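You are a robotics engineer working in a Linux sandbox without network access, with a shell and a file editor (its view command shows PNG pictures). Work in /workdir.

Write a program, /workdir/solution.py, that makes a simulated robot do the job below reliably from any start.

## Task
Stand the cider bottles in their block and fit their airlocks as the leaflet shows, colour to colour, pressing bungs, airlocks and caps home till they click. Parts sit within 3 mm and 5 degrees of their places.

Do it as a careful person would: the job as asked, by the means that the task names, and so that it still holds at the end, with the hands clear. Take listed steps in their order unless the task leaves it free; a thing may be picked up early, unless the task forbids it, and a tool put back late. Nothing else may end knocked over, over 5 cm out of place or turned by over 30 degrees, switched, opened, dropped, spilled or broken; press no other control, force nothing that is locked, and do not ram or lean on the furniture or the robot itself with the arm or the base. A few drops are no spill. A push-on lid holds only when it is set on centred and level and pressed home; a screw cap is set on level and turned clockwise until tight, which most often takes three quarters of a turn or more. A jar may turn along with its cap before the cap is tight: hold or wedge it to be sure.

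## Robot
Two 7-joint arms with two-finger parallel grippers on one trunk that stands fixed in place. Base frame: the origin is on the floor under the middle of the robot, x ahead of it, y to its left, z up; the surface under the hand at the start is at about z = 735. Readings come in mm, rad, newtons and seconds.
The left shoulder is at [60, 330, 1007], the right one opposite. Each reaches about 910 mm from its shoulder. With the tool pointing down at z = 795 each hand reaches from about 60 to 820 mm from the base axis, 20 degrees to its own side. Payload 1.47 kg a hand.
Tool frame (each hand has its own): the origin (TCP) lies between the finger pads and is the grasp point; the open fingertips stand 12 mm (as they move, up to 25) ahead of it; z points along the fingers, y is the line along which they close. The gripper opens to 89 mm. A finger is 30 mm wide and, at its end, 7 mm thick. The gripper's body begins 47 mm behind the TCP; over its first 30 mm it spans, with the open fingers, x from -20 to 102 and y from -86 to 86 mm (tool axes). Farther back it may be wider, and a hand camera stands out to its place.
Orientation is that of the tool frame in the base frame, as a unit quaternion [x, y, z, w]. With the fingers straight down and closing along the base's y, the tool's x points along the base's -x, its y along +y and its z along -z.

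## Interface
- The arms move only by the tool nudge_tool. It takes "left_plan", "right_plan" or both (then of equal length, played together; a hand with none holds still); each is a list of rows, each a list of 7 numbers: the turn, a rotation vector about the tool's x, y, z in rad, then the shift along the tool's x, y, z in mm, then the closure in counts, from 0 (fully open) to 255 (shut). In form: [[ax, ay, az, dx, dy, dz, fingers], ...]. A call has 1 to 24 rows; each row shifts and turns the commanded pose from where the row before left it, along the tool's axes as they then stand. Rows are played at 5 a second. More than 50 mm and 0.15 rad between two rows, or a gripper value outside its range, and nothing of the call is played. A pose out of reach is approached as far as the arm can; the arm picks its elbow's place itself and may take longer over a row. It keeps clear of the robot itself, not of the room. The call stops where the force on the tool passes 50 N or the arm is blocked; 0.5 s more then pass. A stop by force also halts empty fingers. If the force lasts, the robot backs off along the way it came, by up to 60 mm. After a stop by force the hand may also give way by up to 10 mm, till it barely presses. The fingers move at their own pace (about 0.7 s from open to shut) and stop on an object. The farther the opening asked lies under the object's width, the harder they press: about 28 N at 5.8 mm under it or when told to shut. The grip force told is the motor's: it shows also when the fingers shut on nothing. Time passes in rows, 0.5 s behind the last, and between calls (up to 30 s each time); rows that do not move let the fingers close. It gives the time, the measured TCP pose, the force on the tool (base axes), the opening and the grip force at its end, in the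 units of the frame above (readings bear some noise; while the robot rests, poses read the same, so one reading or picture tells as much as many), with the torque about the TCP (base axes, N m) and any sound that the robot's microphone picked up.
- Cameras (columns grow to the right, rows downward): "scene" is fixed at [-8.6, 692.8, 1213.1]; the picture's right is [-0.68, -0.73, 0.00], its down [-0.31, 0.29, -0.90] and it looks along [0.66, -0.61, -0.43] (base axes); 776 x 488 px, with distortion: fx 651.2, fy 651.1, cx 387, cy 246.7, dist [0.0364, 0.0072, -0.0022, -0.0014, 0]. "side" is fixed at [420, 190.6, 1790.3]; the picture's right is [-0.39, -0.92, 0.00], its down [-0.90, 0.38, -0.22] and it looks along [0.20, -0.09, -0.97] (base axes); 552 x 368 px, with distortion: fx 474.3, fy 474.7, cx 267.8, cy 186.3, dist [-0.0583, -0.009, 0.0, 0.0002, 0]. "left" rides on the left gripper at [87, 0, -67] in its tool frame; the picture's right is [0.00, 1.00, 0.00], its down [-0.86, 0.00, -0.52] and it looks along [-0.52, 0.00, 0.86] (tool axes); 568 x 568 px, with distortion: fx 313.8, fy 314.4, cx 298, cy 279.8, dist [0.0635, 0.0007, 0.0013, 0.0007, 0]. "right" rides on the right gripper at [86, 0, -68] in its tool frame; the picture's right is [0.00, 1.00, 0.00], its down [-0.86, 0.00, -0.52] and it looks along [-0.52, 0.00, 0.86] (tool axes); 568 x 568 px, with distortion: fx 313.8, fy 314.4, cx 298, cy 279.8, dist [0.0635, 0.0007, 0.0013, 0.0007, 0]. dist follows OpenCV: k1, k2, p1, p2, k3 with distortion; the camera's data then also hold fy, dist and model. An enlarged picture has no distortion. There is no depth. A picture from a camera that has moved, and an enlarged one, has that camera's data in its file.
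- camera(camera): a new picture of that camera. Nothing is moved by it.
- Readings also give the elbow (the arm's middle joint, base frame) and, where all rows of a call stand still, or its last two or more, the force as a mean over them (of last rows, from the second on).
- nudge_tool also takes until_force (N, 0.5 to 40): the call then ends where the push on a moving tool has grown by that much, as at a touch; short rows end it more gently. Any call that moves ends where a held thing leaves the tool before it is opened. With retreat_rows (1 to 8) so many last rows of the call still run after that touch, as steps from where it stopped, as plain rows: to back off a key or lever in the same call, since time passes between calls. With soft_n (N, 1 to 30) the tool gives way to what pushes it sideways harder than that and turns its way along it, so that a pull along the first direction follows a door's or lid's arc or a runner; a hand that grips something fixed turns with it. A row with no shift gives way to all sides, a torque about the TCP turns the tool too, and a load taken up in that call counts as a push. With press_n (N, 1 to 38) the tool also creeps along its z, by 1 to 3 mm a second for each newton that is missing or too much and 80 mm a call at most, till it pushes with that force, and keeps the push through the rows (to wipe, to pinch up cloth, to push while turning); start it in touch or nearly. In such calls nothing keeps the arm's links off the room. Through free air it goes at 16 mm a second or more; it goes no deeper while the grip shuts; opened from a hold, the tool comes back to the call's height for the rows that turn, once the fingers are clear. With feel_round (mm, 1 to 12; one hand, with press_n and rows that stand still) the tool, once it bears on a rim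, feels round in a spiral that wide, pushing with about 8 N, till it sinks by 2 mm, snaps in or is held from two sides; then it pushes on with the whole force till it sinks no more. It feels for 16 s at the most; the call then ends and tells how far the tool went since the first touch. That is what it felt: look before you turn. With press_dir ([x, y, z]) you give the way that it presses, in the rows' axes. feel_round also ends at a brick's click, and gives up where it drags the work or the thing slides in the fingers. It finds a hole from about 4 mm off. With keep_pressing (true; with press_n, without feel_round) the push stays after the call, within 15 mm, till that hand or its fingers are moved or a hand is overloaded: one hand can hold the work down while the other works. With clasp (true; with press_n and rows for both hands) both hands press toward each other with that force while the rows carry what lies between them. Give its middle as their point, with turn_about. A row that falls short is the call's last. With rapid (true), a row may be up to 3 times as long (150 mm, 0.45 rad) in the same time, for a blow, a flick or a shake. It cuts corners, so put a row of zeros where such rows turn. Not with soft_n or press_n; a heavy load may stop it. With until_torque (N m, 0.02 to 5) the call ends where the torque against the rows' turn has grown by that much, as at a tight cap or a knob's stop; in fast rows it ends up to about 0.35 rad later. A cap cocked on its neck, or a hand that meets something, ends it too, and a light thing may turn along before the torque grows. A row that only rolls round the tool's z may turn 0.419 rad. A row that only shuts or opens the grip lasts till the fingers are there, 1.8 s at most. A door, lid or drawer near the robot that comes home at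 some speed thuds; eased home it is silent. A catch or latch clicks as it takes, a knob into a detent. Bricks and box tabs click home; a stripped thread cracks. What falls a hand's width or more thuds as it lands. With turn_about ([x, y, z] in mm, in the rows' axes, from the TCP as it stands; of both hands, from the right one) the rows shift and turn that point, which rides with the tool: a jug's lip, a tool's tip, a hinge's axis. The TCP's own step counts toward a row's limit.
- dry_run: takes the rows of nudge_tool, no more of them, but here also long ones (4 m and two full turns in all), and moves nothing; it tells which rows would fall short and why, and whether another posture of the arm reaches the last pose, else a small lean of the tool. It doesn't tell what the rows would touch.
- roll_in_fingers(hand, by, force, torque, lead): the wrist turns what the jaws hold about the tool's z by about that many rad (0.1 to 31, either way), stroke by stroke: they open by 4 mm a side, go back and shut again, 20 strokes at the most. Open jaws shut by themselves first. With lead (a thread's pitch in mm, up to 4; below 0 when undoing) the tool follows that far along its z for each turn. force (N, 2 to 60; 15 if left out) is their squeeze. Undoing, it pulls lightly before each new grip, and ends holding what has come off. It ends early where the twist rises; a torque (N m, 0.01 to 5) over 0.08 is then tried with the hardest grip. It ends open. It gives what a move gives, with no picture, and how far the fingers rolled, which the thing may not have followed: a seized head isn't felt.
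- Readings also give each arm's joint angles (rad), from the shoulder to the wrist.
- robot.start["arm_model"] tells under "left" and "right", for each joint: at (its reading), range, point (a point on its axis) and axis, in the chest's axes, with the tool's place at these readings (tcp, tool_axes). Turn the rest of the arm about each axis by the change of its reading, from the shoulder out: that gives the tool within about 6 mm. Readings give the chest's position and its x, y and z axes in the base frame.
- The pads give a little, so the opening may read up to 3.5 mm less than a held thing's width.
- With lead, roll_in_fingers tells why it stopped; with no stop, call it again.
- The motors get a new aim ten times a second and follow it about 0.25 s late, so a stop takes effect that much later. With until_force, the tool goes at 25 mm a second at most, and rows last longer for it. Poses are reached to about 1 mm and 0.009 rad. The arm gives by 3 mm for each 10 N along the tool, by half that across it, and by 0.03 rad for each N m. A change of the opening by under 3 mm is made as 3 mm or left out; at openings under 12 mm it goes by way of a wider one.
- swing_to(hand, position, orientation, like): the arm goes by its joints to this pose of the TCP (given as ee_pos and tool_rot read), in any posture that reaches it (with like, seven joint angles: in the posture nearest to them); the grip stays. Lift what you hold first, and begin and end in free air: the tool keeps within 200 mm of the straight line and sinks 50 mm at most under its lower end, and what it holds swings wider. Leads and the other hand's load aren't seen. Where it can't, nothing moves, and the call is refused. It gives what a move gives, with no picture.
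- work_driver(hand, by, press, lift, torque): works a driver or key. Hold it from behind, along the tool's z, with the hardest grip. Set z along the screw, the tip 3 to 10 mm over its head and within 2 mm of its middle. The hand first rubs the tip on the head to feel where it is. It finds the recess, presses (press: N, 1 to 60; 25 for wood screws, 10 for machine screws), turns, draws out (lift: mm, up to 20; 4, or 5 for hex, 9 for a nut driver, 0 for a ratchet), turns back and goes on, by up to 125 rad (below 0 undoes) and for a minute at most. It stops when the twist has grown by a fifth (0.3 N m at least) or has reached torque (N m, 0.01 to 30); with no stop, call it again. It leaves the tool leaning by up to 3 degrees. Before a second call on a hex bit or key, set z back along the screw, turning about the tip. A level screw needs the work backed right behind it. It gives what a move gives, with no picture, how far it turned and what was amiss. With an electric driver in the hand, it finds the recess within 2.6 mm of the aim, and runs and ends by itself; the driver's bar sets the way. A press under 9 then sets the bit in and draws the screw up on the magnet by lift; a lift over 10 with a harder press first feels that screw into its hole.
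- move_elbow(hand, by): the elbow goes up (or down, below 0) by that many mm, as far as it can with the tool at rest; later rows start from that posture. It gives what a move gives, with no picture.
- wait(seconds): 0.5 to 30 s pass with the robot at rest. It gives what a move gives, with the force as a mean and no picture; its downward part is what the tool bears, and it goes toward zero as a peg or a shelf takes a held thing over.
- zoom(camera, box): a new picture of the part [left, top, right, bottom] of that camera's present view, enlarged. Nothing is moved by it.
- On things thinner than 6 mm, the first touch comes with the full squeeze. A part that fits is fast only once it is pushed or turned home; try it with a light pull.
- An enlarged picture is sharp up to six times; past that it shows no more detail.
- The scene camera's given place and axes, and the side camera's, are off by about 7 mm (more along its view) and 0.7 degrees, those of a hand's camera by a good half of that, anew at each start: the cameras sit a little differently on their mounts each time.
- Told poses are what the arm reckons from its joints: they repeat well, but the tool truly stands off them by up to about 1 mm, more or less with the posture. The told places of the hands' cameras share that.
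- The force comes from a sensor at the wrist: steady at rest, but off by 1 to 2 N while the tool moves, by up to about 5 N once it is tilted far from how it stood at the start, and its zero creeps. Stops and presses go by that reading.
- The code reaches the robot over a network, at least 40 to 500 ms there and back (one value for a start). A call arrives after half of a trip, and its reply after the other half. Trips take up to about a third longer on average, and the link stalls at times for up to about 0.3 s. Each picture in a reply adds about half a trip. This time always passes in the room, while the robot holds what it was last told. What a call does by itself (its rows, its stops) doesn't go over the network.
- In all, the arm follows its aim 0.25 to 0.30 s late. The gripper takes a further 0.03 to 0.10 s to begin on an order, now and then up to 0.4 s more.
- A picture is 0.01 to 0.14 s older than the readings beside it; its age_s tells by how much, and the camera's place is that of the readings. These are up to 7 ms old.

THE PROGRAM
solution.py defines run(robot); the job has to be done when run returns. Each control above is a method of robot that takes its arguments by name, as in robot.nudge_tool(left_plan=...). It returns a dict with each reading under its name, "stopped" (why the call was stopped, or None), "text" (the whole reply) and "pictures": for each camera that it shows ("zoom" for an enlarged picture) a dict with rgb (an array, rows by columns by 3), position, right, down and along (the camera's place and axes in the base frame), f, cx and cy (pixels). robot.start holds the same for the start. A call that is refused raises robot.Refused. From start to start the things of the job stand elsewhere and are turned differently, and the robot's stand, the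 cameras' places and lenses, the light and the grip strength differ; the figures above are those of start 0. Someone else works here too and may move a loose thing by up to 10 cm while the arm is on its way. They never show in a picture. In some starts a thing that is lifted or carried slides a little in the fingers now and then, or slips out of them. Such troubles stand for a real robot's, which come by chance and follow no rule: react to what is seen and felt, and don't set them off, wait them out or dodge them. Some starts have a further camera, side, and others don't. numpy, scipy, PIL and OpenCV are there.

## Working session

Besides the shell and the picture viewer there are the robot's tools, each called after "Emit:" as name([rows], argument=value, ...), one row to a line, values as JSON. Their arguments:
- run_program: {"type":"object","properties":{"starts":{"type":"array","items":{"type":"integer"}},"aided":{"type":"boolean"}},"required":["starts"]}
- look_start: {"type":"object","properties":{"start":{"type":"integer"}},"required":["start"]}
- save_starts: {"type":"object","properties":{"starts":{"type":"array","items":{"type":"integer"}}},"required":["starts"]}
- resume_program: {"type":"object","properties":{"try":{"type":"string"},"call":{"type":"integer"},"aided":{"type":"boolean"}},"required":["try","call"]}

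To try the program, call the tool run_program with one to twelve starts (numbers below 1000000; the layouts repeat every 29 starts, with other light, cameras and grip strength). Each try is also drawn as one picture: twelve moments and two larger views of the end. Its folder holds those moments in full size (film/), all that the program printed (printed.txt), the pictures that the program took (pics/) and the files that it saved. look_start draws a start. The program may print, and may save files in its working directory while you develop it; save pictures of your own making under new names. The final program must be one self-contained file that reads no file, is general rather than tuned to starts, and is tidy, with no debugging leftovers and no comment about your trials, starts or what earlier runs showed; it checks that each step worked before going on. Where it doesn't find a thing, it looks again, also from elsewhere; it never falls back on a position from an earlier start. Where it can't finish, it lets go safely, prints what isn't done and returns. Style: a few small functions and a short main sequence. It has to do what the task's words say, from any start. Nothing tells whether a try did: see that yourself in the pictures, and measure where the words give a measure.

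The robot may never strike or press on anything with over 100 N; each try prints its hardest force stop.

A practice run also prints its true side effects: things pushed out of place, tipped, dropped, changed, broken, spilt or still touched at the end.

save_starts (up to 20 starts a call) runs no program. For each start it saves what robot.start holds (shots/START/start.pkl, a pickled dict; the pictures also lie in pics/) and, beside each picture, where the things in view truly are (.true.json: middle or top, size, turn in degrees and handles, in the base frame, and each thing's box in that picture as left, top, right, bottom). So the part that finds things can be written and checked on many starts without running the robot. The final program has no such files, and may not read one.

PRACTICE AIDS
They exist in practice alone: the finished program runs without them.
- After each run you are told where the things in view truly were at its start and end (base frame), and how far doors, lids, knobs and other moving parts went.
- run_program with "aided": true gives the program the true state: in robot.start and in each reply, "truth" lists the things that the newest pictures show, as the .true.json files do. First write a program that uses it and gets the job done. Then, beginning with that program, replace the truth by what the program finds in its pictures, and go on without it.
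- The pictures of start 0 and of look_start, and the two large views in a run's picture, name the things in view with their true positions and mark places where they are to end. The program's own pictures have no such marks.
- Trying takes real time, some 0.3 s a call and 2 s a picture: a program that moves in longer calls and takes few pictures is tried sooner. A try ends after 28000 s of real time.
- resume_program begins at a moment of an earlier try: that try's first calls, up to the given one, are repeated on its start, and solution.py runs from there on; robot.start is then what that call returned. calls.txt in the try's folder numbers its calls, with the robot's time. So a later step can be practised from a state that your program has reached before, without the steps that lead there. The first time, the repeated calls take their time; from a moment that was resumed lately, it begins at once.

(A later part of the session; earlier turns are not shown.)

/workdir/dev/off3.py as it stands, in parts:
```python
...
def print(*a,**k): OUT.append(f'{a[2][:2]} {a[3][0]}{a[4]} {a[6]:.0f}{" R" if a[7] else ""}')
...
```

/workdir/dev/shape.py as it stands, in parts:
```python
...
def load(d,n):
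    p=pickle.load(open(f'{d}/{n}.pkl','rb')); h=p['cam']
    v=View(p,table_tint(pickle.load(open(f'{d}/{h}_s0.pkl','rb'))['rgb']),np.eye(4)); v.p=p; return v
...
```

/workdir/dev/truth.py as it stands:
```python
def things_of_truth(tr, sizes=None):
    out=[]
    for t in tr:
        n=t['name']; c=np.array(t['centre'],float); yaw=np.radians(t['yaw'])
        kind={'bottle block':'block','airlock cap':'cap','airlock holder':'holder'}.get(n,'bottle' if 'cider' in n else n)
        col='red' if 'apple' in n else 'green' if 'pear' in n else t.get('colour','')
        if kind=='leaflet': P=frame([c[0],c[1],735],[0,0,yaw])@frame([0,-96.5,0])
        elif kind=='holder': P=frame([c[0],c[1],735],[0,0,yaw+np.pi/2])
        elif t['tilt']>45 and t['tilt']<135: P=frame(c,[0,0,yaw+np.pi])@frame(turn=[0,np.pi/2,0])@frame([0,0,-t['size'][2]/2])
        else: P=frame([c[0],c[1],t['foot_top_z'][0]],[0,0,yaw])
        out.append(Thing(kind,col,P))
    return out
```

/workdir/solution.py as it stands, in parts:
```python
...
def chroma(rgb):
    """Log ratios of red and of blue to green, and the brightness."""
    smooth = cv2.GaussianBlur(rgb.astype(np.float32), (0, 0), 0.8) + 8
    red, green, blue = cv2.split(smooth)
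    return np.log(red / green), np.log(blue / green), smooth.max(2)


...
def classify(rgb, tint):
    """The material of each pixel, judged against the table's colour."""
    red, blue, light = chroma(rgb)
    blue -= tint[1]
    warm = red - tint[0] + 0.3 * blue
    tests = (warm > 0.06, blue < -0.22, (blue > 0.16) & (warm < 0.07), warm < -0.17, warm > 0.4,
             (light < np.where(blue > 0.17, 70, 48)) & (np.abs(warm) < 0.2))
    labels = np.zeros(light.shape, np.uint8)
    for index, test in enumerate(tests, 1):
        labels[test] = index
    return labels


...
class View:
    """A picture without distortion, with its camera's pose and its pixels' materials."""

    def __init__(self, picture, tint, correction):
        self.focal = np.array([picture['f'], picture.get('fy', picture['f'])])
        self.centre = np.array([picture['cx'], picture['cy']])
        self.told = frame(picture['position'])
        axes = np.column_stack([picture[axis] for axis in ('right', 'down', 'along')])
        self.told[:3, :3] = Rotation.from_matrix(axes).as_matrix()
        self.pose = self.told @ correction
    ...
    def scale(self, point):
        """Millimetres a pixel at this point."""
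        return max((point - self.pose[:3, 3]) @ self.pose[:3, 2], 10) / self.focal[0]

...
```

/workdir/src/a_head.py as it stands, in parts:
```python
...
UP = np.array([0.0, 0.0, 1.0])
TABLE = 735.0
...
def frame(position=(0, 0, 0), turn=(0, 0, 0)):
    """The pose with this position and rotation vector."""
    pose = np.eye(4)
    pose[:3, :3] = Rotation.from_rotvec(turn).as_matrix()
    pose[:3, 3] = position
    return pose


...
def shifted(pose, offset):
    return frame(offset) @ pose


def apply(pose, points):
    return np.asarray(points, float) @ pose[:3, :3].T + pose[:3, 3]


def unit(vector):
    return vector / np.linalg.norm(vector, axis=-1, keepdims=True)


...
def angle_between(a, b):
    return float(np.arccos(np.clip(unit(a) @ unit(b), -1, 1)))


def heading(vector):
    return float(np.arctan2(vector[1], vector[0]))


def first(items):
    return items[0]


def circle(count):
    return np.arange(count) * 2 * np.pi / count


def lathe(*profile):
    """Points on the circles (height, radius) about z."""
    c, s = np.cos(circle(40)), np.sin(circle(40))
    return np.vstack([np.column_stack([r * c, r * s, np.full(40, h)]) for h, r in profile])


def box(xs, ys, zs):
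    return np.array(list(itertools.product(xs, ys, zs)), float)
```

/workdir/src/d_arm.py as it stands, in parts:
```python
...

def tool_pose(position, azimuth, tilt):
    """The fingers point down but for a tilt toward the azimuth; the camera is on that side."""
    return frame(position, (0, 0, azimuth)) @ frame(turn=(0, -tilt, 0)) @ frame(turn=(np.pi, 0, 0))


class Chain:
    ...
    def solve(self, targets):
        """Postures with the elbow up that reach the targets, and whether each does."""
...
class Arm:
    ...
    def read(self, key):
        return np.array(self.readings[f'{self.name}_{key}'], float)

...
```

View /workdir/m.png

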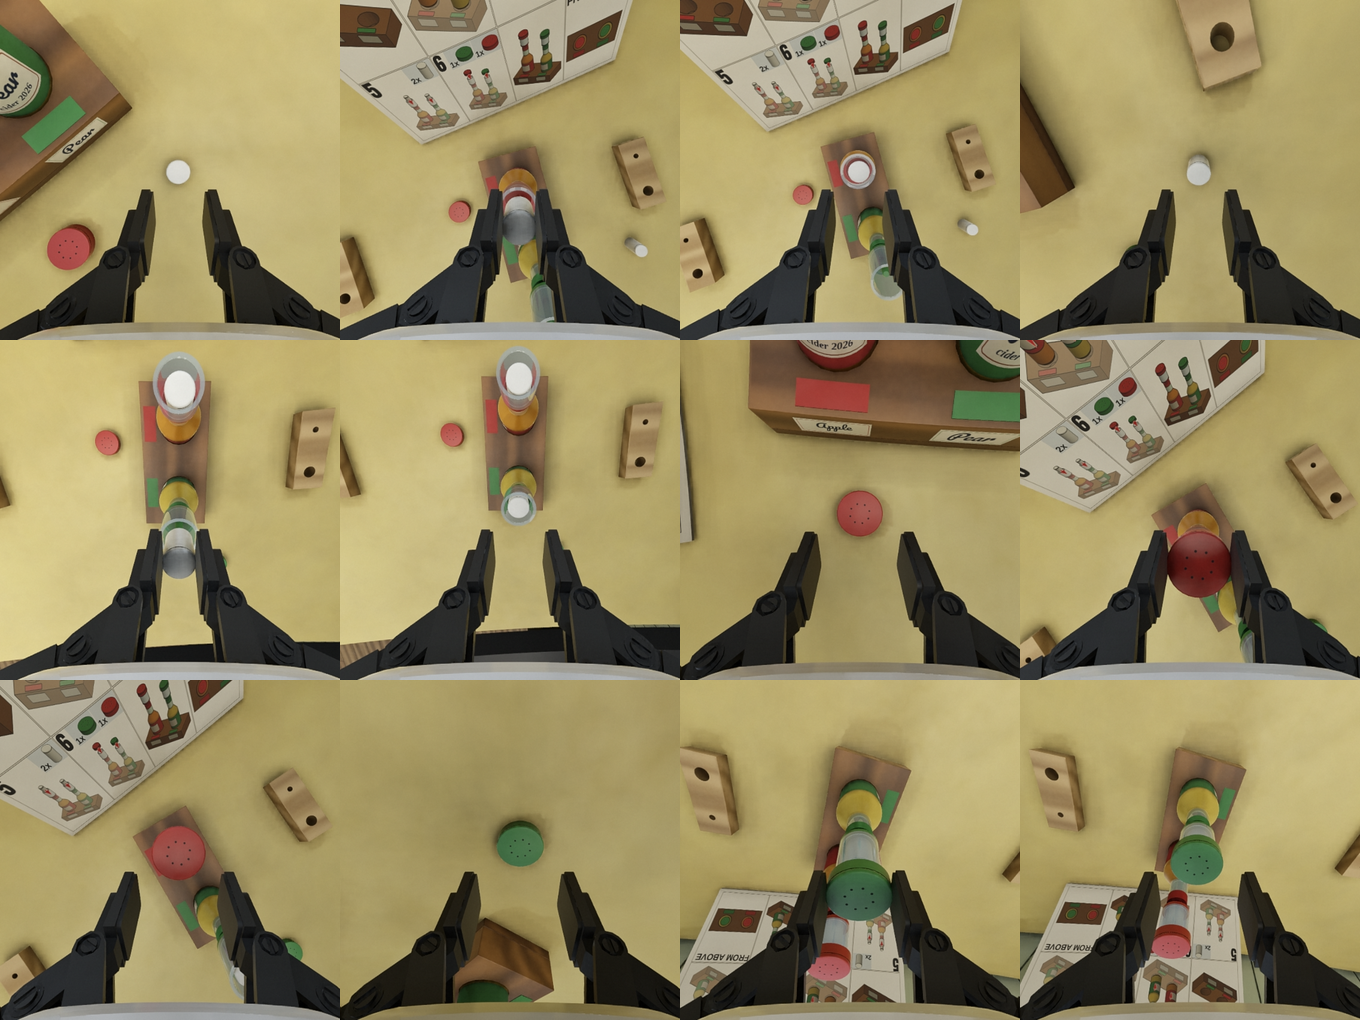

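```bash
cd /workdir; cp src/c_vision.py dev/c_vision_old.py; cat > src/b_things.py <<'E'
# ---------------------------------------------------------------- the things

# Each shape is a stack of convex pieces; 'colour' stands for the part's own red or green.
# Flat pieces are rims and marks that show in pictures.
SHAPES = {
    'bottle': [('any', lathe((0, 27), (3, 29), (35, 29))),
               ('colour', lathe((35, 29.15), (88.3, 29.15))),
               ('amber', lathe((88.3, 28.8), (95, 28.8), (111.5, 21.1), (127, 12.6))),
               ('pale', lathe((127, 12.8), (150, 12.8))),
               ('any', lathe((150.1, 12.8)))],
    'bung': [('colour', lathe((0, 7.4), (3.8, 8.7), (16, 8.7))),
             ('colour', lathe((16, 13.9), (30, 13.9))),
             ('colour', lathe((30.1, 13.9)))],
    'airlock': [('colour', lathe((0, 2.85), (1.5, 3.9), (20, 3.9))),
                ('colour', lathe((20, 8.8), (24, 8.8))),
                ('colour', lathe((24, 8.8), (30, 17.3), (34, 17.3))),
                ('pale', lathe((34, 17.4), (75, 17.4))),
                ('any', lathe((75.1, 17.4)))],
    'float': [('pale', lathe((0, 11.1), (33.8, 11.1), (35, 10.3))),
              ('pale', lathe((35.1, 10.5)))],
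    'cap': [('colour', lathe((0, 21.05), (12.3, 21.05), (13, 20))),
            ('colour', lathe((13.1, 20.4)))],
    'block': [('wood', box((-115, 115), (-55, 55), (0, 46))),
              ('red', box((-82, -30), (-50, -31), (46.3,))),
              ('green', box((30, 82), (-50, -31), (46.3,)))],
    'holder': [('wood', box((-65, 65), (-25, 25), (0, 26)))],
    'leaflet': [('pale', box((-210, 210), (y, 195), (0, 1.9 * (y + 35)))) for y in range(0, 140, 35)],
    'clutter': [('any', box((0, 700), (-800, 800), (0, 160)))],
}
BOXES = ('block', 'holder', 'leaflet', 'clutter')


@dataclass(eq=False)
class Thing:
    kind: str
    colour: str = ''
    pose: np.ndarray = None

    def __str__(self):
        return f'{self.colour} {self.kind}'.strip()

    @property
    def shape(self):
        """Each piece's material and its points in the thing's own frame."""
        return [(self.colour if material == 'colour' else material, points) for material, points in SHAPES[self.kind]]

    @property
    def points(self):
        return np.vstack([points for _, points in SHAPES[self.kind]])

    @property
    def middle(self):
        return apply(self.pose, (0, 0, self.points[:, 2].max() / 2))

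    def distance(self, points):
        """How far the points lie outside the boxes or cylinders round the pieces."""
        local = (points - self.pose[:3, 3]) @ self.pose[:3, :3]
        if self.kind not in BOXES:
            local = np.stack([np.hypot(local[..., 0], local[..., 1]), local[..., 2]], -1)
        distances = []
        for _, corners in SHAPES[self.kind]:
            corners = corners[:, -local.shape[-1]:]
            if np.ptp(corners[:, -1]) > 0:
                beyond = np.maximum(local - corners.max(0), corners.min(0) - local)
                distances.append(np.linalg.norm(np.maximum(beyond, 0), axis=-1) + np.minimum(beyond.max(-1), 0))
        return np.min(distances, 0)

    def balls(self):
        """Small balls (x, y, z, radius) on the part's rims, in its own frame."""
        return np.insert(self.points[::5], 3, 3, axis=1)
E
cat > src/c_vision.py <<'E'
# ---------------------------------------------------------------- pictures

MATERIALS = ('table', 'wood', 'amber', 'pale', 'green', 'red', 'dark', 'any')
TABLE_TOP, PALE, DARK, ANY = (MATERIALS.index(name) for name in ('table', 'pale', 'dark', 'any'))


def chroma(rgb):
    """Log ratios of red and of blue to green, and the brightness."""
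    smooth = cv2.GaussianBlur(rgb.astype(np.float32), (0, 0), 0.8) + 8
    red, green, blue = cv2.split(smooth)
    return np.log(red / green), np.log(blue / green), smooth.max(2)


def table_tint(rgb):
    red, blue, _ = chroma(rgb)
    yellow = (np.abs(red - 0.09) < 0.12) & (np.abs(blue + 0.45) < 0.17)
    return np.median(red[yellow]), np.median(blue[yellow])


def classify(rgb, tint):
    """The material of each pixel, judged against the table's colour."""
    red, blue, light = chroma(rgb)
    blue -= tint[1]
    warm = red - tint[0] + 0.3 * blue
    tests = (warm > 0.06, blue < -0.22, (blue > 0.16) & (warm < 0.07), warm < -0.17, warm > 0.4,
             (light < np.where(blue > 0.17, 70, 48)) & (np.abs(warm) < 0.2))
    labels = np.zeros(light.shape, np.uint8)
    for index, test in enumerate(tests, 1):
        labels[test] = index
    return labels


def sample(image, pixels, blend=cv2.INTER_LINEAR):
    x, y = np.moveaxis(pixels.astype(np.float32), -1, 0)
    return cv2.remap(image, x, y, blend, borderMode=cv2.BORDER_REPLICATE)


class View:
    """A picture without distortion, with its camera's pose and its pixels' materials."""

    def __init__(self, picture, tint, correction):
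        self.focal = np.array([picture['f'], picture.get('fy', picture['f'])])
        self.centre = np.array([picture['cx'], picture['cy']])
        self.told = frame(picture['position'])
        axes = np.column_stack([picture[axis] for axis in ('right', 'down', 'along')])
        self.told[:3, :3] = Rotation.from_matrix(axes).as_matrix()
        self.pose = self.told @ correction
        rgb = picture['rgb']
        if 'dist' in picture:
            lens = np.diag([*self.focal, 1.0])
            lens[:2, 2] = self.centre
            grid = cv2.initUndistortRectifyMap(lens, np.array(picture['dist']), None, lens, rgb.shape[1::-1],
                                               cv2.CV_32FC1)
            rgb = cv2.remap(rgb, *grid, cv2.INTER_LINEAR, borderValue=(20, 20, 20))
        self.labels = classify(rgb, tint)
        self.rgb = cv2.GaussianBlur(rgb.astype(np.float32), (0, 0), 0.7 if 'dist' in picture else 1.1)
        self.size = np.array(self.labels.shape[::-1])

    @property
    def eye(self):
        return self.pose[:3, 3]

    def project(self, points):
        local = (np.asarray(points) - self.eye) @ self.pose[:3, :3]
        return self.centre + self.focal * local[..., :2] / np.maximum(local[..., 2:], 10)

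    def ray(self, pixels):
        flat = (pixels - self.centre) / self.focal
        return unit(np.append(flat, np.ones_like(flat[..., :1]), -1) @ self.pose[:3, :3].T)

    def scale(self, point):
        """Millimetres a pixel at this point."""
        return max((point - self.eye) @ self.pose[:3, 2], 10) / self.focal[0]

    def holds(self, pixels, border=0):
        return np.all((pixels >= border) & (pixels <= self.size - 1 - border), -1)

    def labels_at(self, pixels):
        return np.where(self.holds(pixels), sample(self.labels, pixels, cv2.INTER_NEAREST), DARK)

    def silhouettes(self, shape, pose):
        """Each piece's material, the pixels round it and their points, the nearest piece first."""
        height = (self.eye - pose[:3, 3]) @ pose[:3, 2]
        for material, points in sorted(shape, key=lambda piece: abs(piece[1][:, 2].mean() - height)):
            pixels = self.project(apply(pose, points))
            hull = cv2.convexHull(pixels.astype(np.float32), returnPoints=False)[:, 0]
            yield MATERIALS.index(material), pixels[hull], points[hull]


def fill(image, pixels, value, margin=0):
    corners = np.round(np.clip(pixels, -2000, 2000) * 16).astype(np.int32)
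    cv2.fillConvexPoly(image, corners, value, shift=4)
    if margin:
        cv2.polylines(image, [corners], True, value, 2 * margin + 1, shift=4)


# ---------------------------------------------------------------- laying shapes on edges

class Outline:
    """Points on a shape's visible outlines in a view, and the edges that the picture shows near each."""

    def __init__(self, view, shape, pose, reach, hidden=None):
        self.view = view
        self.grain = view.scale(apply(pose, shape[0][1].mean(0)))
        covered = np.zeros(view.labels.shape, np.uint8) if hidden is None else hidden.copy()
        found = []
        for material, pixels, points in view.silhouettes(shape, pose):
            sides = np.roll(pixels, -1, 0) - pixels
            lengths = np.append(0, np.cumsum(np.linalg.norm(sides, axis=1)))
            at = np.interp(np.linspace(0, lengths[-1], 90, endpoint=False), lengths, np.arange(len(lengths)))
            index = np.minimum(at.astype(int), len(sides) - 1)
            spots = points[index] + (at - index)[:, None] * (np.roll(points, -1, 0) - points)[index]
            seen = view.project(apply(pose, spots))
            shown = view.holds(seen, 3) & (sample(covered, seen[None], cv2.INTER_NEAREST)[0] == 0)
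            weight = np.sqrt(lengths[-1] * self.grain / 90)
            found.append(np.column_stack([spots, unit(sides[index, ::-1] * [1, -1] + 1e-9),
                                          np.full((90, 2), (material, weight))])[shown])
            fill(covered, pixels, 1, 2)
        found = np.vstack(found)
        self.points, self.normals, self.weights = found[:, :3], found[:, 3:5], found[:, 6]
        self.pixels = view.project(apply(pose, self.points))
        self.offsets, self.strengths = np.zeros((2, len(found), 4))
        if len(found):
            self.search(found[:, 5:6], int(reach / self.grain) + 4)

    def search(self, materials, span):
        """The four strongest edges along each normal that have the right material inside."""
        rays = self.pixels[:, None] + self.normals[:, None] * np.arange(-span - 2, span + 3)[:, None]
        colours = sample(self.view.rgb, rays)
        steps = np.linalg.norm(colours[:, 2:] - colours[:, :-2], axis=2) / (colours[:, 1:-1].max(2) + 50)
        before, step, after = steps[:, :-2], steps[:, 1:-1], steps[:, 2:]
        inside = self.view.labels_at(rays[:, :-4])
        fitting = np.where((inside == materials) | (materials == ANY) & (inside != DARK), 1, 0.15 * (inside != DARK))
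        strengths = ((step >= before) & (step > after)) * fitting * step ** 2 / (step ** 2 + 0.07 ** 2)
        offsets = np.arange(-span, span + 1) + (after - before) / np.maximum(4 * step - 2 * before - 2 * after, 1e-6)
        best = np.argsort(-strengths, 1)[:, :4]
        self.strengths = np.take_along_axis(strengths, best, 1)
        self.offsets = np.clip(np.take_along_axis(offsets, best, 1), -span - 1, span + 1) * self.grain

    def shifts(self, pose):
        """How far each point moves along its normal, in mm, when the shape takes this pose."""
        return np.sum((self.view.project(apply(pose, self.points)) - self.pixels) * self.normals, 1) * self.grain


def align(sights, place, spread, reaches):
    """The offsets that best lay shapes on the pictures' edges, and the share of outline then matched.

    sights lists a view, a shape and a mask of hidden pixels (or None) for each pose that
    place(offsets) gives; spread tells how large each offset is likely to be.
    """
    spread = np.array(spread, float)
    offsets, share = np.zeros(len(spread)), 0.0
    guesses = np.random.default_rng(0).normal(size=(1200, len(spread))) * np.linspace(0, 1.6, 1200)[:, None]
    for reach in reaches:
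        outlines = [Outline(view, shape, pose, reach, hidden)
                    for (view, shape, hidden), pose in zip(sights, place(offsets * spread))]
        edges, strengths, weights = (np.concatenate([getattr(outline, name) for outline in outlines])
                                     for name in ('offsets', 'strengths', 'weights'))
        if len(edges) < 12:
            return offsets * spread, 0.0
        grains = np.concatenate([np.full((len(outline.points), 1), outline.grain) for outline in outlines])
        slopes = 100 * np.column_stack([
            np.concatenate([outline.shifts(pose) for outline, pose in zip(outlines, place((offsets + probe) * spread))])
            for probe in 0.01 * np.eye(len(spread))])

        def support(step, width):
            errors = edges - (step @ slopes.T)[..., None]
            return strengths / (1 + (errors / np.hypot(width, 0.6 * grains)) ** 2) ** 2

        step = np.zeros(len(spread))
        if reach == reaches[0]:
            merits = support(guesses, reach / 6).max(2) @ weights / weights.sum()
            step = guesses[np.argmax(merits - 0.004 * np.sum(guesses ** 2, 1))]
        for width in reach * np.array([0.3, 0.3, 0.25, 0.2, 0.15, 0.15]) + 0.15:
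            votes = support(step, width)
            nearest = edges[np.arange(len(edges)), votes.argmax(1)]
            trust = 0.06 * weights * votes.max(1) / (0.12 + 0.3 * grains[:, 0]) ** 2
            step = np.linalg.solve(slopes.T @ (trust[:, None] * slopes) + np.eye(len(spread)),
                                   slopes.T @ (trust * nearest) - offsets)
        offsets = offsets + step
        share = support(step, 0.7).max(1) @ weights / weights.sum()
    return offsets * spread, share


def refine(thing, views, spread, reaches=(8, 3, 1.5), shape=None, hidden=None):
    """The thing's pose as these views show it, shifted and turned about its middle, and the match."""
    middle = frame(thing.middle)
    free = np.flatnonzero(spread)

    def place(offsets):
        change = np.zeros(6)
        change[free] = offsets
        return [middle @ frame(change[:3], change[3:]) @ np.linalg.inv(middle) @ thing.pose] * len(views)

    sights = [(view, shape or thing.shape, hidden) for view in views]
    offsets, share = align(sights, place, np.array(spread)[free], reaches)
    return place(offsets)[0], share
E
cat > src/c_world.py <<'E'
# ---------------------------------------------------------------- finding things

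# The tilts at which a thing can rest, and the material by whose patches it is sought.
RESTS = {'holder': (0,), 'bottle': (0, 90), 'airlock': (90, 0, 180), 'cap': (0,), 'bung': (0, 68, 90, 180),
         'float': (0, 90)}


def painted(view, thing):
    """The materials that the thing would show in a window of the view, and that window."""
    pieces = list(view.silhouettes(thing.shape, thing.pose))
    pixels = np.vstack([outline for _, outline, _ in pieces])
    low, high = np.clip([pixels.min(0) - 6, pixels.max(0) + 7], 0, view.size).astype(int)
    canvas = np.zeros((high - low)[::-1], np.uint8)
    if canvas.size:
        for material, outline, _ in reversed(pieces):
            fill(canvas, outline - low, material)
    return canvas, (slice(low[1], high[1]), slice(low[0], high[0]))


def agreement(thing, views):
    """From -1 to 1: how well the views' materials fill the thing's picture and end at its border."""
    gains, areas = 0.0, 1e-6
    for view in views:
        if (thing.middle - view.eye) @ view.pose[:3, 2] < 60:
            continue
        canvas, window = painted(view, thing)
        if canvas.any():
            labels = view.labels[window]
            telling = (canvas > 0) & (canvas != ANY) & (labels < DARK)
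            grown = cv2.dilate(np.where(canvas == ANY, 0, canvas), np.ones((9, 9), np.uint8))
            spill = (cv2.dilate(canvas, np.ones((3, 3), np.uint8)) == 0) & (grown > 0) & (labels == grown)
            miss = np.where(labels == TABLE_TOP, 1, 0.5)[telling & (labels != canvas)].sum()
            weight = view.scale(thing.middle) ** 2
            gains += weight * (np.sum(telling & (labels == canvas)) - miss - np.sum(spill))
            areas += weight * (0.7 * np.sum(telling) + 0.3 * np.sum((canvas > 0) & (canvas != ANY)))
    return gains / areas * min(areas / 250, 1)


def explain(thing, views):
    """Marks the thing's pixels as accounted for."""
    for view in views:
        canvas, window = painted(view, thing)
        if canvas.any() and (thing.middle - view.eye) @ view.pose[:3, 2] > 60:
            labels = view.labels[window]
            for material, _ in thing.shape:
                index = MATERIALS.index(material)
                near = cv2.dilate((canvas == index).astype(np.uint8), np.ones((5, 5), np.uint8)) > 0
                labels[near & ((labels == index) | (thing.kind not in BOXES) & (labels != TABLE_TOP))] = ANY


def patches(view, material):
    """Rays to the middles of a material's patches."""
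    mask = cv2.morphologyEx((view.labels == MATERIALS.index(material)).astype(np.uint8), cv2.MORPH_OPEN,
                            np.ones((3, 3), np.uint8))
    _, _, stats, middles = cv2.connectedComponentsWithStats(mask)
    areas = stats[1:, cv2.CC_STAT_AREA]
    return view.ray(middles[1:][(areas > 24) & (areas < 20000)])


def clues(views, material):
    """Points over the table where a material's patches meet, the best attested first."""
    rays = [(view.eye, ray) for view in views for ray in patches(view, material) if ray[2] < -0.2]
    points = [eye + ray * (TABLE + 16 - eye[2]) / ray[2] for eye, ray in rays]
    for (eye, ray), (other_eye, other_ray) in itertools.combinations(rays, 2):
        if ray @ other_ray < 0.985 and eye is not other_eye:
            lengths = np.linalg.lstsq(np.column_stack([ray, -other_ray]), other_eye - eye, rcond=None)[0]
            ends = np.array([eye + lengths[0] * ray, other_eye + lengths[1] * other_ray])
            if np.linalg.norm(ends[0] - ends[1]) < 8:
                points.append(ends.mean(0))
    points = np.array([point for point in points if np.all((point > (200, -560, TABLE)) & (point < (1000, 760, 830)))])
    found = []
    while len(points) and len(found) < 24:
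        close = np.linalg.norm(points[:, None] - points, axis=2) < 9
        group = close[np.argmax(close.sum(1))]
        found.append(points[group].mean(0))
        points = points[~group]
    return found


def support_height(point, things):
    """The top of whatever lies under the point."""
    boxes = [thing for thing in things if thing.kind in ('block', 'holder')]
    return max([TABLE] + [TABLE + thing.points[:, 2].max() for thing in boxes
                          if thing.distance(np.append(point[:2], TABLE + 10)) < 0])


def lowered(thing, pose, height):
    return shifted(pose, (height - apply(pose, thing.points)[:, 2].min()) * UP)


def guesses(thing, views, known):
    """Poses in which the thing would rest at a patch of its material."""
    material = thing.colour or thing.shape[0][0]
    mark = np.vstack([points for made_of, points in thing.shape if made_of == material])
    mark = np.array([0, 0, 26 if thing.kind == 'airlock' else mark[:, 2].mean()])
    for clue in clues(views, material):
        for tilt in RESTS[thing.kind]:
            turns = circle(24)[:12] if thing.kind == 'holder' else circle(12 if tilt % 180 else 1)
            for turn in turns:
                pose = frame(clue, (0, 0, turn)) @ frame(turn=(0, np.radians(tilt), 0)) @ frame(-mark)
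                rested = lowered(thing, pose, TABLE)
                yield rested if pose[2, 3] < rested[2, 3] + 12 else lowered(thing, pose, support_height(clue, known))


def block_guesses(views):
    for red, green in itertools.product(clues(views, 'red'), clues(views, 'green')):
        if abs(np.linalg.norm(green - red) - 112) < 12 and abs(red[2] + green[2] - 2 * TABLE - 92) < 24:
            yield frame((*(red + green)[:2] / 2, TABLE), (0, 0, heading(green - red))) @ frame((0, 40.5, 0))


def settled(thing, views):
    """The thing's pose fitted to the views: as it rests, or freely where that matches clearly better."""
    round_one = thing.kind not in BOXES and abs(thing.pose[2, 2]) > 0.99
    views = [view for view in views if view.holds(view.project(thing.middle))]
    if not views:
        return thing.pose
    pose, share = refine(thing, views, (5, 5, 0, 0, 0, 0 if round_one else 0.06 if thing.kind in BOXES else 0.2))
    if thing.kind not in BOXES:
        loose, loose_share = refine(Thing(thing.kind, thing.colour, pose), views, (3, 3, 4, 0.1, 0.1, 0.1), (6, 3, 1.5))
        moved = np.abs(apply(loose, thing.points) - apply(pose, thing.points))[:, 2].max()
        if moved > 3.5 and loose_share > share + 0.06:
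            return loose
    return pose


def find(kind, colour, views, known):
    """The thing of this kind that the views show best, apart from the known ones, or None."""
    wanted = Thing(kind, colour)
    poses = block_guesses(views) if kind == 'block' else guesses(wanted, views, known)
    rated = [(agreement(thing, views), thing) for thing in (Thing(kind, colour, pose) for pose in poses)
             if all(other.distance(thing.middle) > 0 for other in known)]
    fitted = [Thing(kind, colour, settled(thing, views))
              for merit, thing in sorted(rated, key=first, reverse=True)[:4] if merit > 0]
    merit, best = max(((agreement(thing, views), thing) for thing in fitted), key=first, default=(0, None))
    best and setattr(best, 'merit', merit)
    return best if merit > 0.3 else None


def find_leaflet(views):
    """The leaflet, by the front edge of the large patch of table that it hides in every view."""
    grid = np.dstack([*np.meshgrid(np.arange(680, 1080, 4.0), np.arange(-520, 760, 4.0)), np.full((320, 100), TABLE)])
    labels = np.array([view.labels_at(view.project(grid)) for view in views])
    hidden = (labels != TABLE_TOP).all(0) & (labels == PALE).any(0)
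    hidden = cv2.morphologyEx(hidden.astype(np.uint8), cv2.MORPH_CLOSE, np.ones((3, 3), np.uint8))
    hidden = cv2.morphologyEx(hidden, cv2.MORPH_OPEN, np.ones((3, 3), np.uint8))
    outlines = cv2.findContours(hidden, cv2.RETR_EXTERNAL, cv2.CHAIN_APPROX_SIMPLE)[0]
    if not outlines:
        return None
    hull = cv2.approxPolyDP(cv2.convexHull(max(outlines, key=cv2.contourArea)), 2.5, True)[:, 0]
    corners = grid[hull[:, 1], hull[:, 0]]
    sides = np.roll(corners, -1, 0) - corners
    front = np.argmin(sides[:, 1])
    if sides[front, 1] > -200:
        return None
    return Thing('leaflet', '', frame(corners[front] + sides[front] / 2, (0, 0, heading(sides[front]))))
E
cat > dev/v.py <<'E'
import sys,pickle,glob,time,os
for m in ('a_head','b_things','c_vision','c_world'): exec(open(f'/workdir/src/{m}.py').read())
exec(open('/workdir/dev/truth.py').read())
from PIL import Image
np.set_printoptions(precision=1,suppress=True,linewidth=220)
L=pickle.load(open('/workdir/dev/layouts.pkl','rb'))
def draw(v,items,k=1,pts=True):
    im=cv2.resize(np.clip(v.rgb,0,255).astype(np.uint8),None,fx=k,fy=k,interpolation=cv2.INTER_CUBIC)
    for shape,pose in items:
        o=Outline(v,shape,pose,1.0)
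        good=(o.strengths*(np.abs(o.offsets)<.4+.6*o.grain)).max(1) if len(o.points) else []
        for p,g in zip(o.pixels,good): cv2.circle(im,tuple(np.round(((p+.5)*k-.5)*16).astype(int)),14,(0,255,255) if g>.4 else (255,0,255),-1,cv2.LINE_AA,4)
    return im
def compare(found,truth):
    out=[]
    for t in truth:
        c=[f for f in found if f and f.kind==t.kind and (f.colour==t.colour or not t.colour)]
        if not c: out.append(f'{t}: MISSING'); continue
        f=min(c,key=lambda f:np.linalg.norm(f.middle-t.middle)); ax=0 if t.kind in BOXES else 2
        a=np.degrees(angle_between(f.pose[:3,ax],t.pose[:3,ax])); a=min(a,180-a) if t.kind=='holder' else a
        out.append(f'{str(t)[:12]} {f.middle-t.middle} {a:.0f}d m{getattr(f,"merit",0):.2f}')
    return out
E
cat > dev/v1.py <<'E'
exec(open('/workdir/dev/v.py').read())
cal=pickle.load(open('dev/cal.pkl','rb'))
for s in map(int,sys.argv[1:]):
    d=f'runs/006_start{s}'; views=[]
    for h in('left','right'):
        ps=[pickle.load(open(f,'rb')) for f in sorted(glob.glob(f'{d}/{h}_s?.pkl'))]; tint=table_tint(ps[0]['rgb'])
        views+=[View(p,tint,cal[d,h]) for p in ps]
    t0=time.time(); known=[]
    lf=find_leaflet(views); print('leaflet',lf and (lf.pose[:3,3],np.degrees(heading(lf.pose[:3,0]))))
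    for kind,col in [('block',''),('bottle','red'),('bottle','green'),('holder',''),('holder',''),*[(k,c) for k in('airlock','cap','bung') for c in('red','green')],('float',''),('float','')]:
        t=find(kind,col,views,known+([lf] if lf else []))
        if t: known.append(t); explain(t,views)
    print(s,f'{time.time()-t0:.1f}s',len(known),*compare(known,things_of_truth(L[s])),sep='\n  ')
    Image.fromarray(np.vstack([np.hstack([draw(v,[(t.shape,t.pose) for t in known]) for v in vs]) for vs in (views[:4],views[4:])])).resize((1700,850)).save(f'm.png')
E
python3 dev/v1.py 0 3
```

```text
leaflet (array([874., 206., 735.]), np.float64(-86.11209043916692))
0
  14.9s
  13
  block [-0.9  0.4  0. ] 0d m0.86
  red bottle [-0.7  0.9  0. ] 0d m0.52
  float [  74.3 -386.7    0. ] 0d m0.47
  green bottle [1.3 1.2 0. ] 0d m0.72
  float [0.3 0.3 0. ] 0d m0.47
  red bung [-1.4  0.4 -3.7] 1d m0.70
  red airlock [-0.8 -0.1 -4.3] 1d m0.67
  red cap [-1.2  1.1  0. ] 0d m0.77
  green bung [1.4 1.  0. ] 0d m0.85
  green airloc [ 0.5  0.4 -0.6] 1d m0.79
  green cap [0.5 0.  0. ] 0d m0.80
leaflet (array([856., -76., 735.]), np.float64(-88.89829388479363))
3
  15.0s
  13
  block [-0.9  1.6  0. ] 0d m0.92
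  red bottle [-2.1  2.   0. ] 0d m0.54
  float [-1.1  0.5  0. ] 0d m0.71
  green bottle [-1.4  1.6  0. ] 0d m0.56
  float [-1.4  1.6  0. ] 0d m0.77
  red bung [-1.1  2.1  0.5] 133d m0.77
  red airlock [-1.4  1.4 -0.6] 0d m0.72
  red cap [-1.2  1.8  0. ] 0d m0.79
  green bung [-1.2  1.   0. ] 0d m0.88
  green airloc [-0.7  1.5 -0.6] 0d m0.86
  green cap [-0.7  2.1  0. ] 0d m0.90
  holder [-0.9  1.4  0. ] 0d m0.90
  holder [-2.4  0.5  0. ] 1d m0.84
```

```bash
cd /workdir; wc -l src/*.py dev/*.py; cat src/a_head.py src/b_things.py
```

```text
   75 src/a_head.py
   70 src/b_things.py
  197 src/c_vision.py
  155 src/c_world.py
  169 src/d_arm.py
  217 src/e_plan.py
   52 dev/base.py
  154 dev/c_vision_old.py
   12 dev/col.py
   12 dev/col2.py
   19 dev/col3.py
   23 dev/e1.py
   27 dev/e2.py
   44 dev/e3.py
   14 dev/fake.py
   17 dev/grid.py
   25 dev/kin0.py
   20 dev/lay.py
   30 dev/off.py
   12 dev/off2.py
   12 dev/off3.py
   16 dev/off4.py
    9 dev/off5.py
   32 dev/shape.py
   37 dev/shape2.py
   49 dev/shape3.py
   17 dev/t1.py
   12 dev/truth.py
   22 dev/v.py
   14 dev/v1.py
   17 dev/vis0.py
   67 dev/x1.py
   59 dev/x2.py
   12 dev/x3.py
 1719 total
"""Stands two cider bottles in their block and fits bungs, airlocks, floats and caps.

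Lengths are in mm and poses are 4x4 matrices in the base frame. A part's own frame has its
origin under the part's middle and z up, as the part stands when it is assembled.
"""
import itertools
from dataclasses import dataclass, field

import cv2
import numpy as np
from scipy.spatial.transform import Rotation

UP = np.array([0.0, 0.0, 1.0])
TABLE = 735.0


class Trouble(Exception):
    """A step did not go as planned."""


# ---------------------------------------------------------------- geometry

def frame(position=(0, 0, 0), turn=(0, 0, 0)):
    """The pose with this position and rotation vector."""
    pose = np.eye(4)
    pose[:3, :3] = Rotation.from_rotvec(turn).as_matrix()
    pose[:3, 3] = position
    return pose


def yawed(angle):
    return frame(turn=(0, 0, angle))


def shifted(pose, offset):
    return frame(offset) @ pose


def apply(pose, points):
    return np.asarray(points, float) @ pose[:3, :3].T + pose[:3, 3]


def unit(vector):
    return vector / np.linalg.norm(vector, axis=-1, keepdims=True)


def wrap(angle):
    return (angle + np.pi) % (2 * np.pi) - np.pi


def angle_between(a, b):
    return float(np.arccos(np.clip(unit(a) @ unit(b), -1, 1)))


def heading(vector):
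    return float(np.arctan2(vector[1], vector[0]))


def first(items):
    return items[0]


def circle(count):
    return np.arange(count) * 2 * np.pi / count


def lathe(*profile):
    """Points on the circles (height, radius) about z."""
    c, s = np.cos(circle(40)), np.sin(circle(40))
    return np.vstack([np.column_stack([r * c, r * s, np.full(40, h)]) for h, r in profile])


def box(xs, ys, zs):
    return np.array(list(itertools.product(xs, ys, zs)), float)

# ---------------------------------------------------------------- the things

# Each shape is a stack of convex pieces; 'colour' stands for the part's own red or green.
# Flat pieces are rims and marks that show in pictures.
SHAPES = {
    'bottle': [('any', lathe((0, 27), (3, 29), (35, 29))),
               ('colour', lathe((35, 29.15), (88.3, 29.15))),
               ('amber', lathe((88.3, 28.8), (95, 28.8), (111.5, 21.1), (127, 12.6))),
               ('pale', lathe((127, 12.8), (150, 12.8))),
               ('any', lathe((150.1, 12.8)))],
    'bung': [('colour', lathe((0, 7.4), (3.8, 8.7), (16, 8.7))),
             ('colour', lathe((16, 13.9), (30, 13.9))),
             ('colour', lathe((30.1, 13.9)))],
    'airlock': [('colour', lathe((0, 2.85), (1.5, 3.9), (20, 3.9))),
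                ('colour', lathe((20, 8.8), (24, 8.8))),
                ('colour', lathe((24, 8.8), (30, 17.3), (34, 17.3))),
                ('pale', lathe((34, 17.4), (75, 17.4))),
                ('any', lathe((75.1, 17.4)))],
    'float': [('pale', lathe((0, 11.1), (33.8, 11.1), (35, 10.3))),
              ('pale', lathe((35.1, 10.5)))],
    'cap': [('colour', lathe((0, 21.05), (12.3, 21.05), (13, 20))),
            ('colour', lathe((13.1, 20.4)))],
    'block': [('wood', box((-115, 115), (-55, 55), (0, 46))),
              ('red', box((-82, -30), (-50, -31), (46.3,))),
              ('green', box((30, 82), (-50, -31), (46.3,)))],
    'holder': [('wood', box((-65, 65), (-25, 25), (0, 26)))],
    'leaflet': [('pale', box((-210, 210), (y, 195), (0, 1.9 * (y + 35)))) for y in range(0, 140, 35)],
    'clutter': [('any', box((0, 700), (-800, 800), (0, 160)))],
}
BOXES = ('block', 'holder', 'leaflet', 'clutter')


@dataclass(eq=False)
class Thing:
    kind: str
    colour: str = ''
    pose: np.ndarray = None

    def __str__(self):
        return f'{self.colour} {self.kind}'.strip()

    @property
    def shape(self):
        """Each piece's material and its points in the thing's own frame."""
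        return [(self.colour if material == 'colour' else material, points) for material, points in SHAPES[self.kind]]

    @property
    def points(self):
        return np.vstack([points for _, points in SHAPES[self.kind]])

    @property
    def middle(self):
        return apply(self.pose, (0, 0, self.points[:, 2].max() / 2))

    def distance(self, points):
        """How far the points lie outside the boxes or cylinders round the pieces."""
        local = (points - self.pose[:3, 3]) @ self.pose[:3, :3]
        if self.kind not in BOXES:
            local = np.stack([np.hypot(local[..., 0], local[..., 1]), local[..., 2]], -1)
        distances = []
        for _, corners in SHAPES[self.kind]:
            corners = corners[:, -local.shape[-1]:]
            if np.ptp(corners[:, -1]) > 0:
                beyond = np.maximum(local - corners.max(0), corners.min(0) - local)
                distances.append(np.linalg.norm(np.maximum(beyond, 0), axis=-1) + np.minimum(beyond.max(-1), 0))
        return np.min(distances, 0)

    def balls(self):
        """Small balls (x, y, z, radius) on the part's rims, in its own frame."""
        return np.insert(self.points[::5], 3, 3, axis=1)
```

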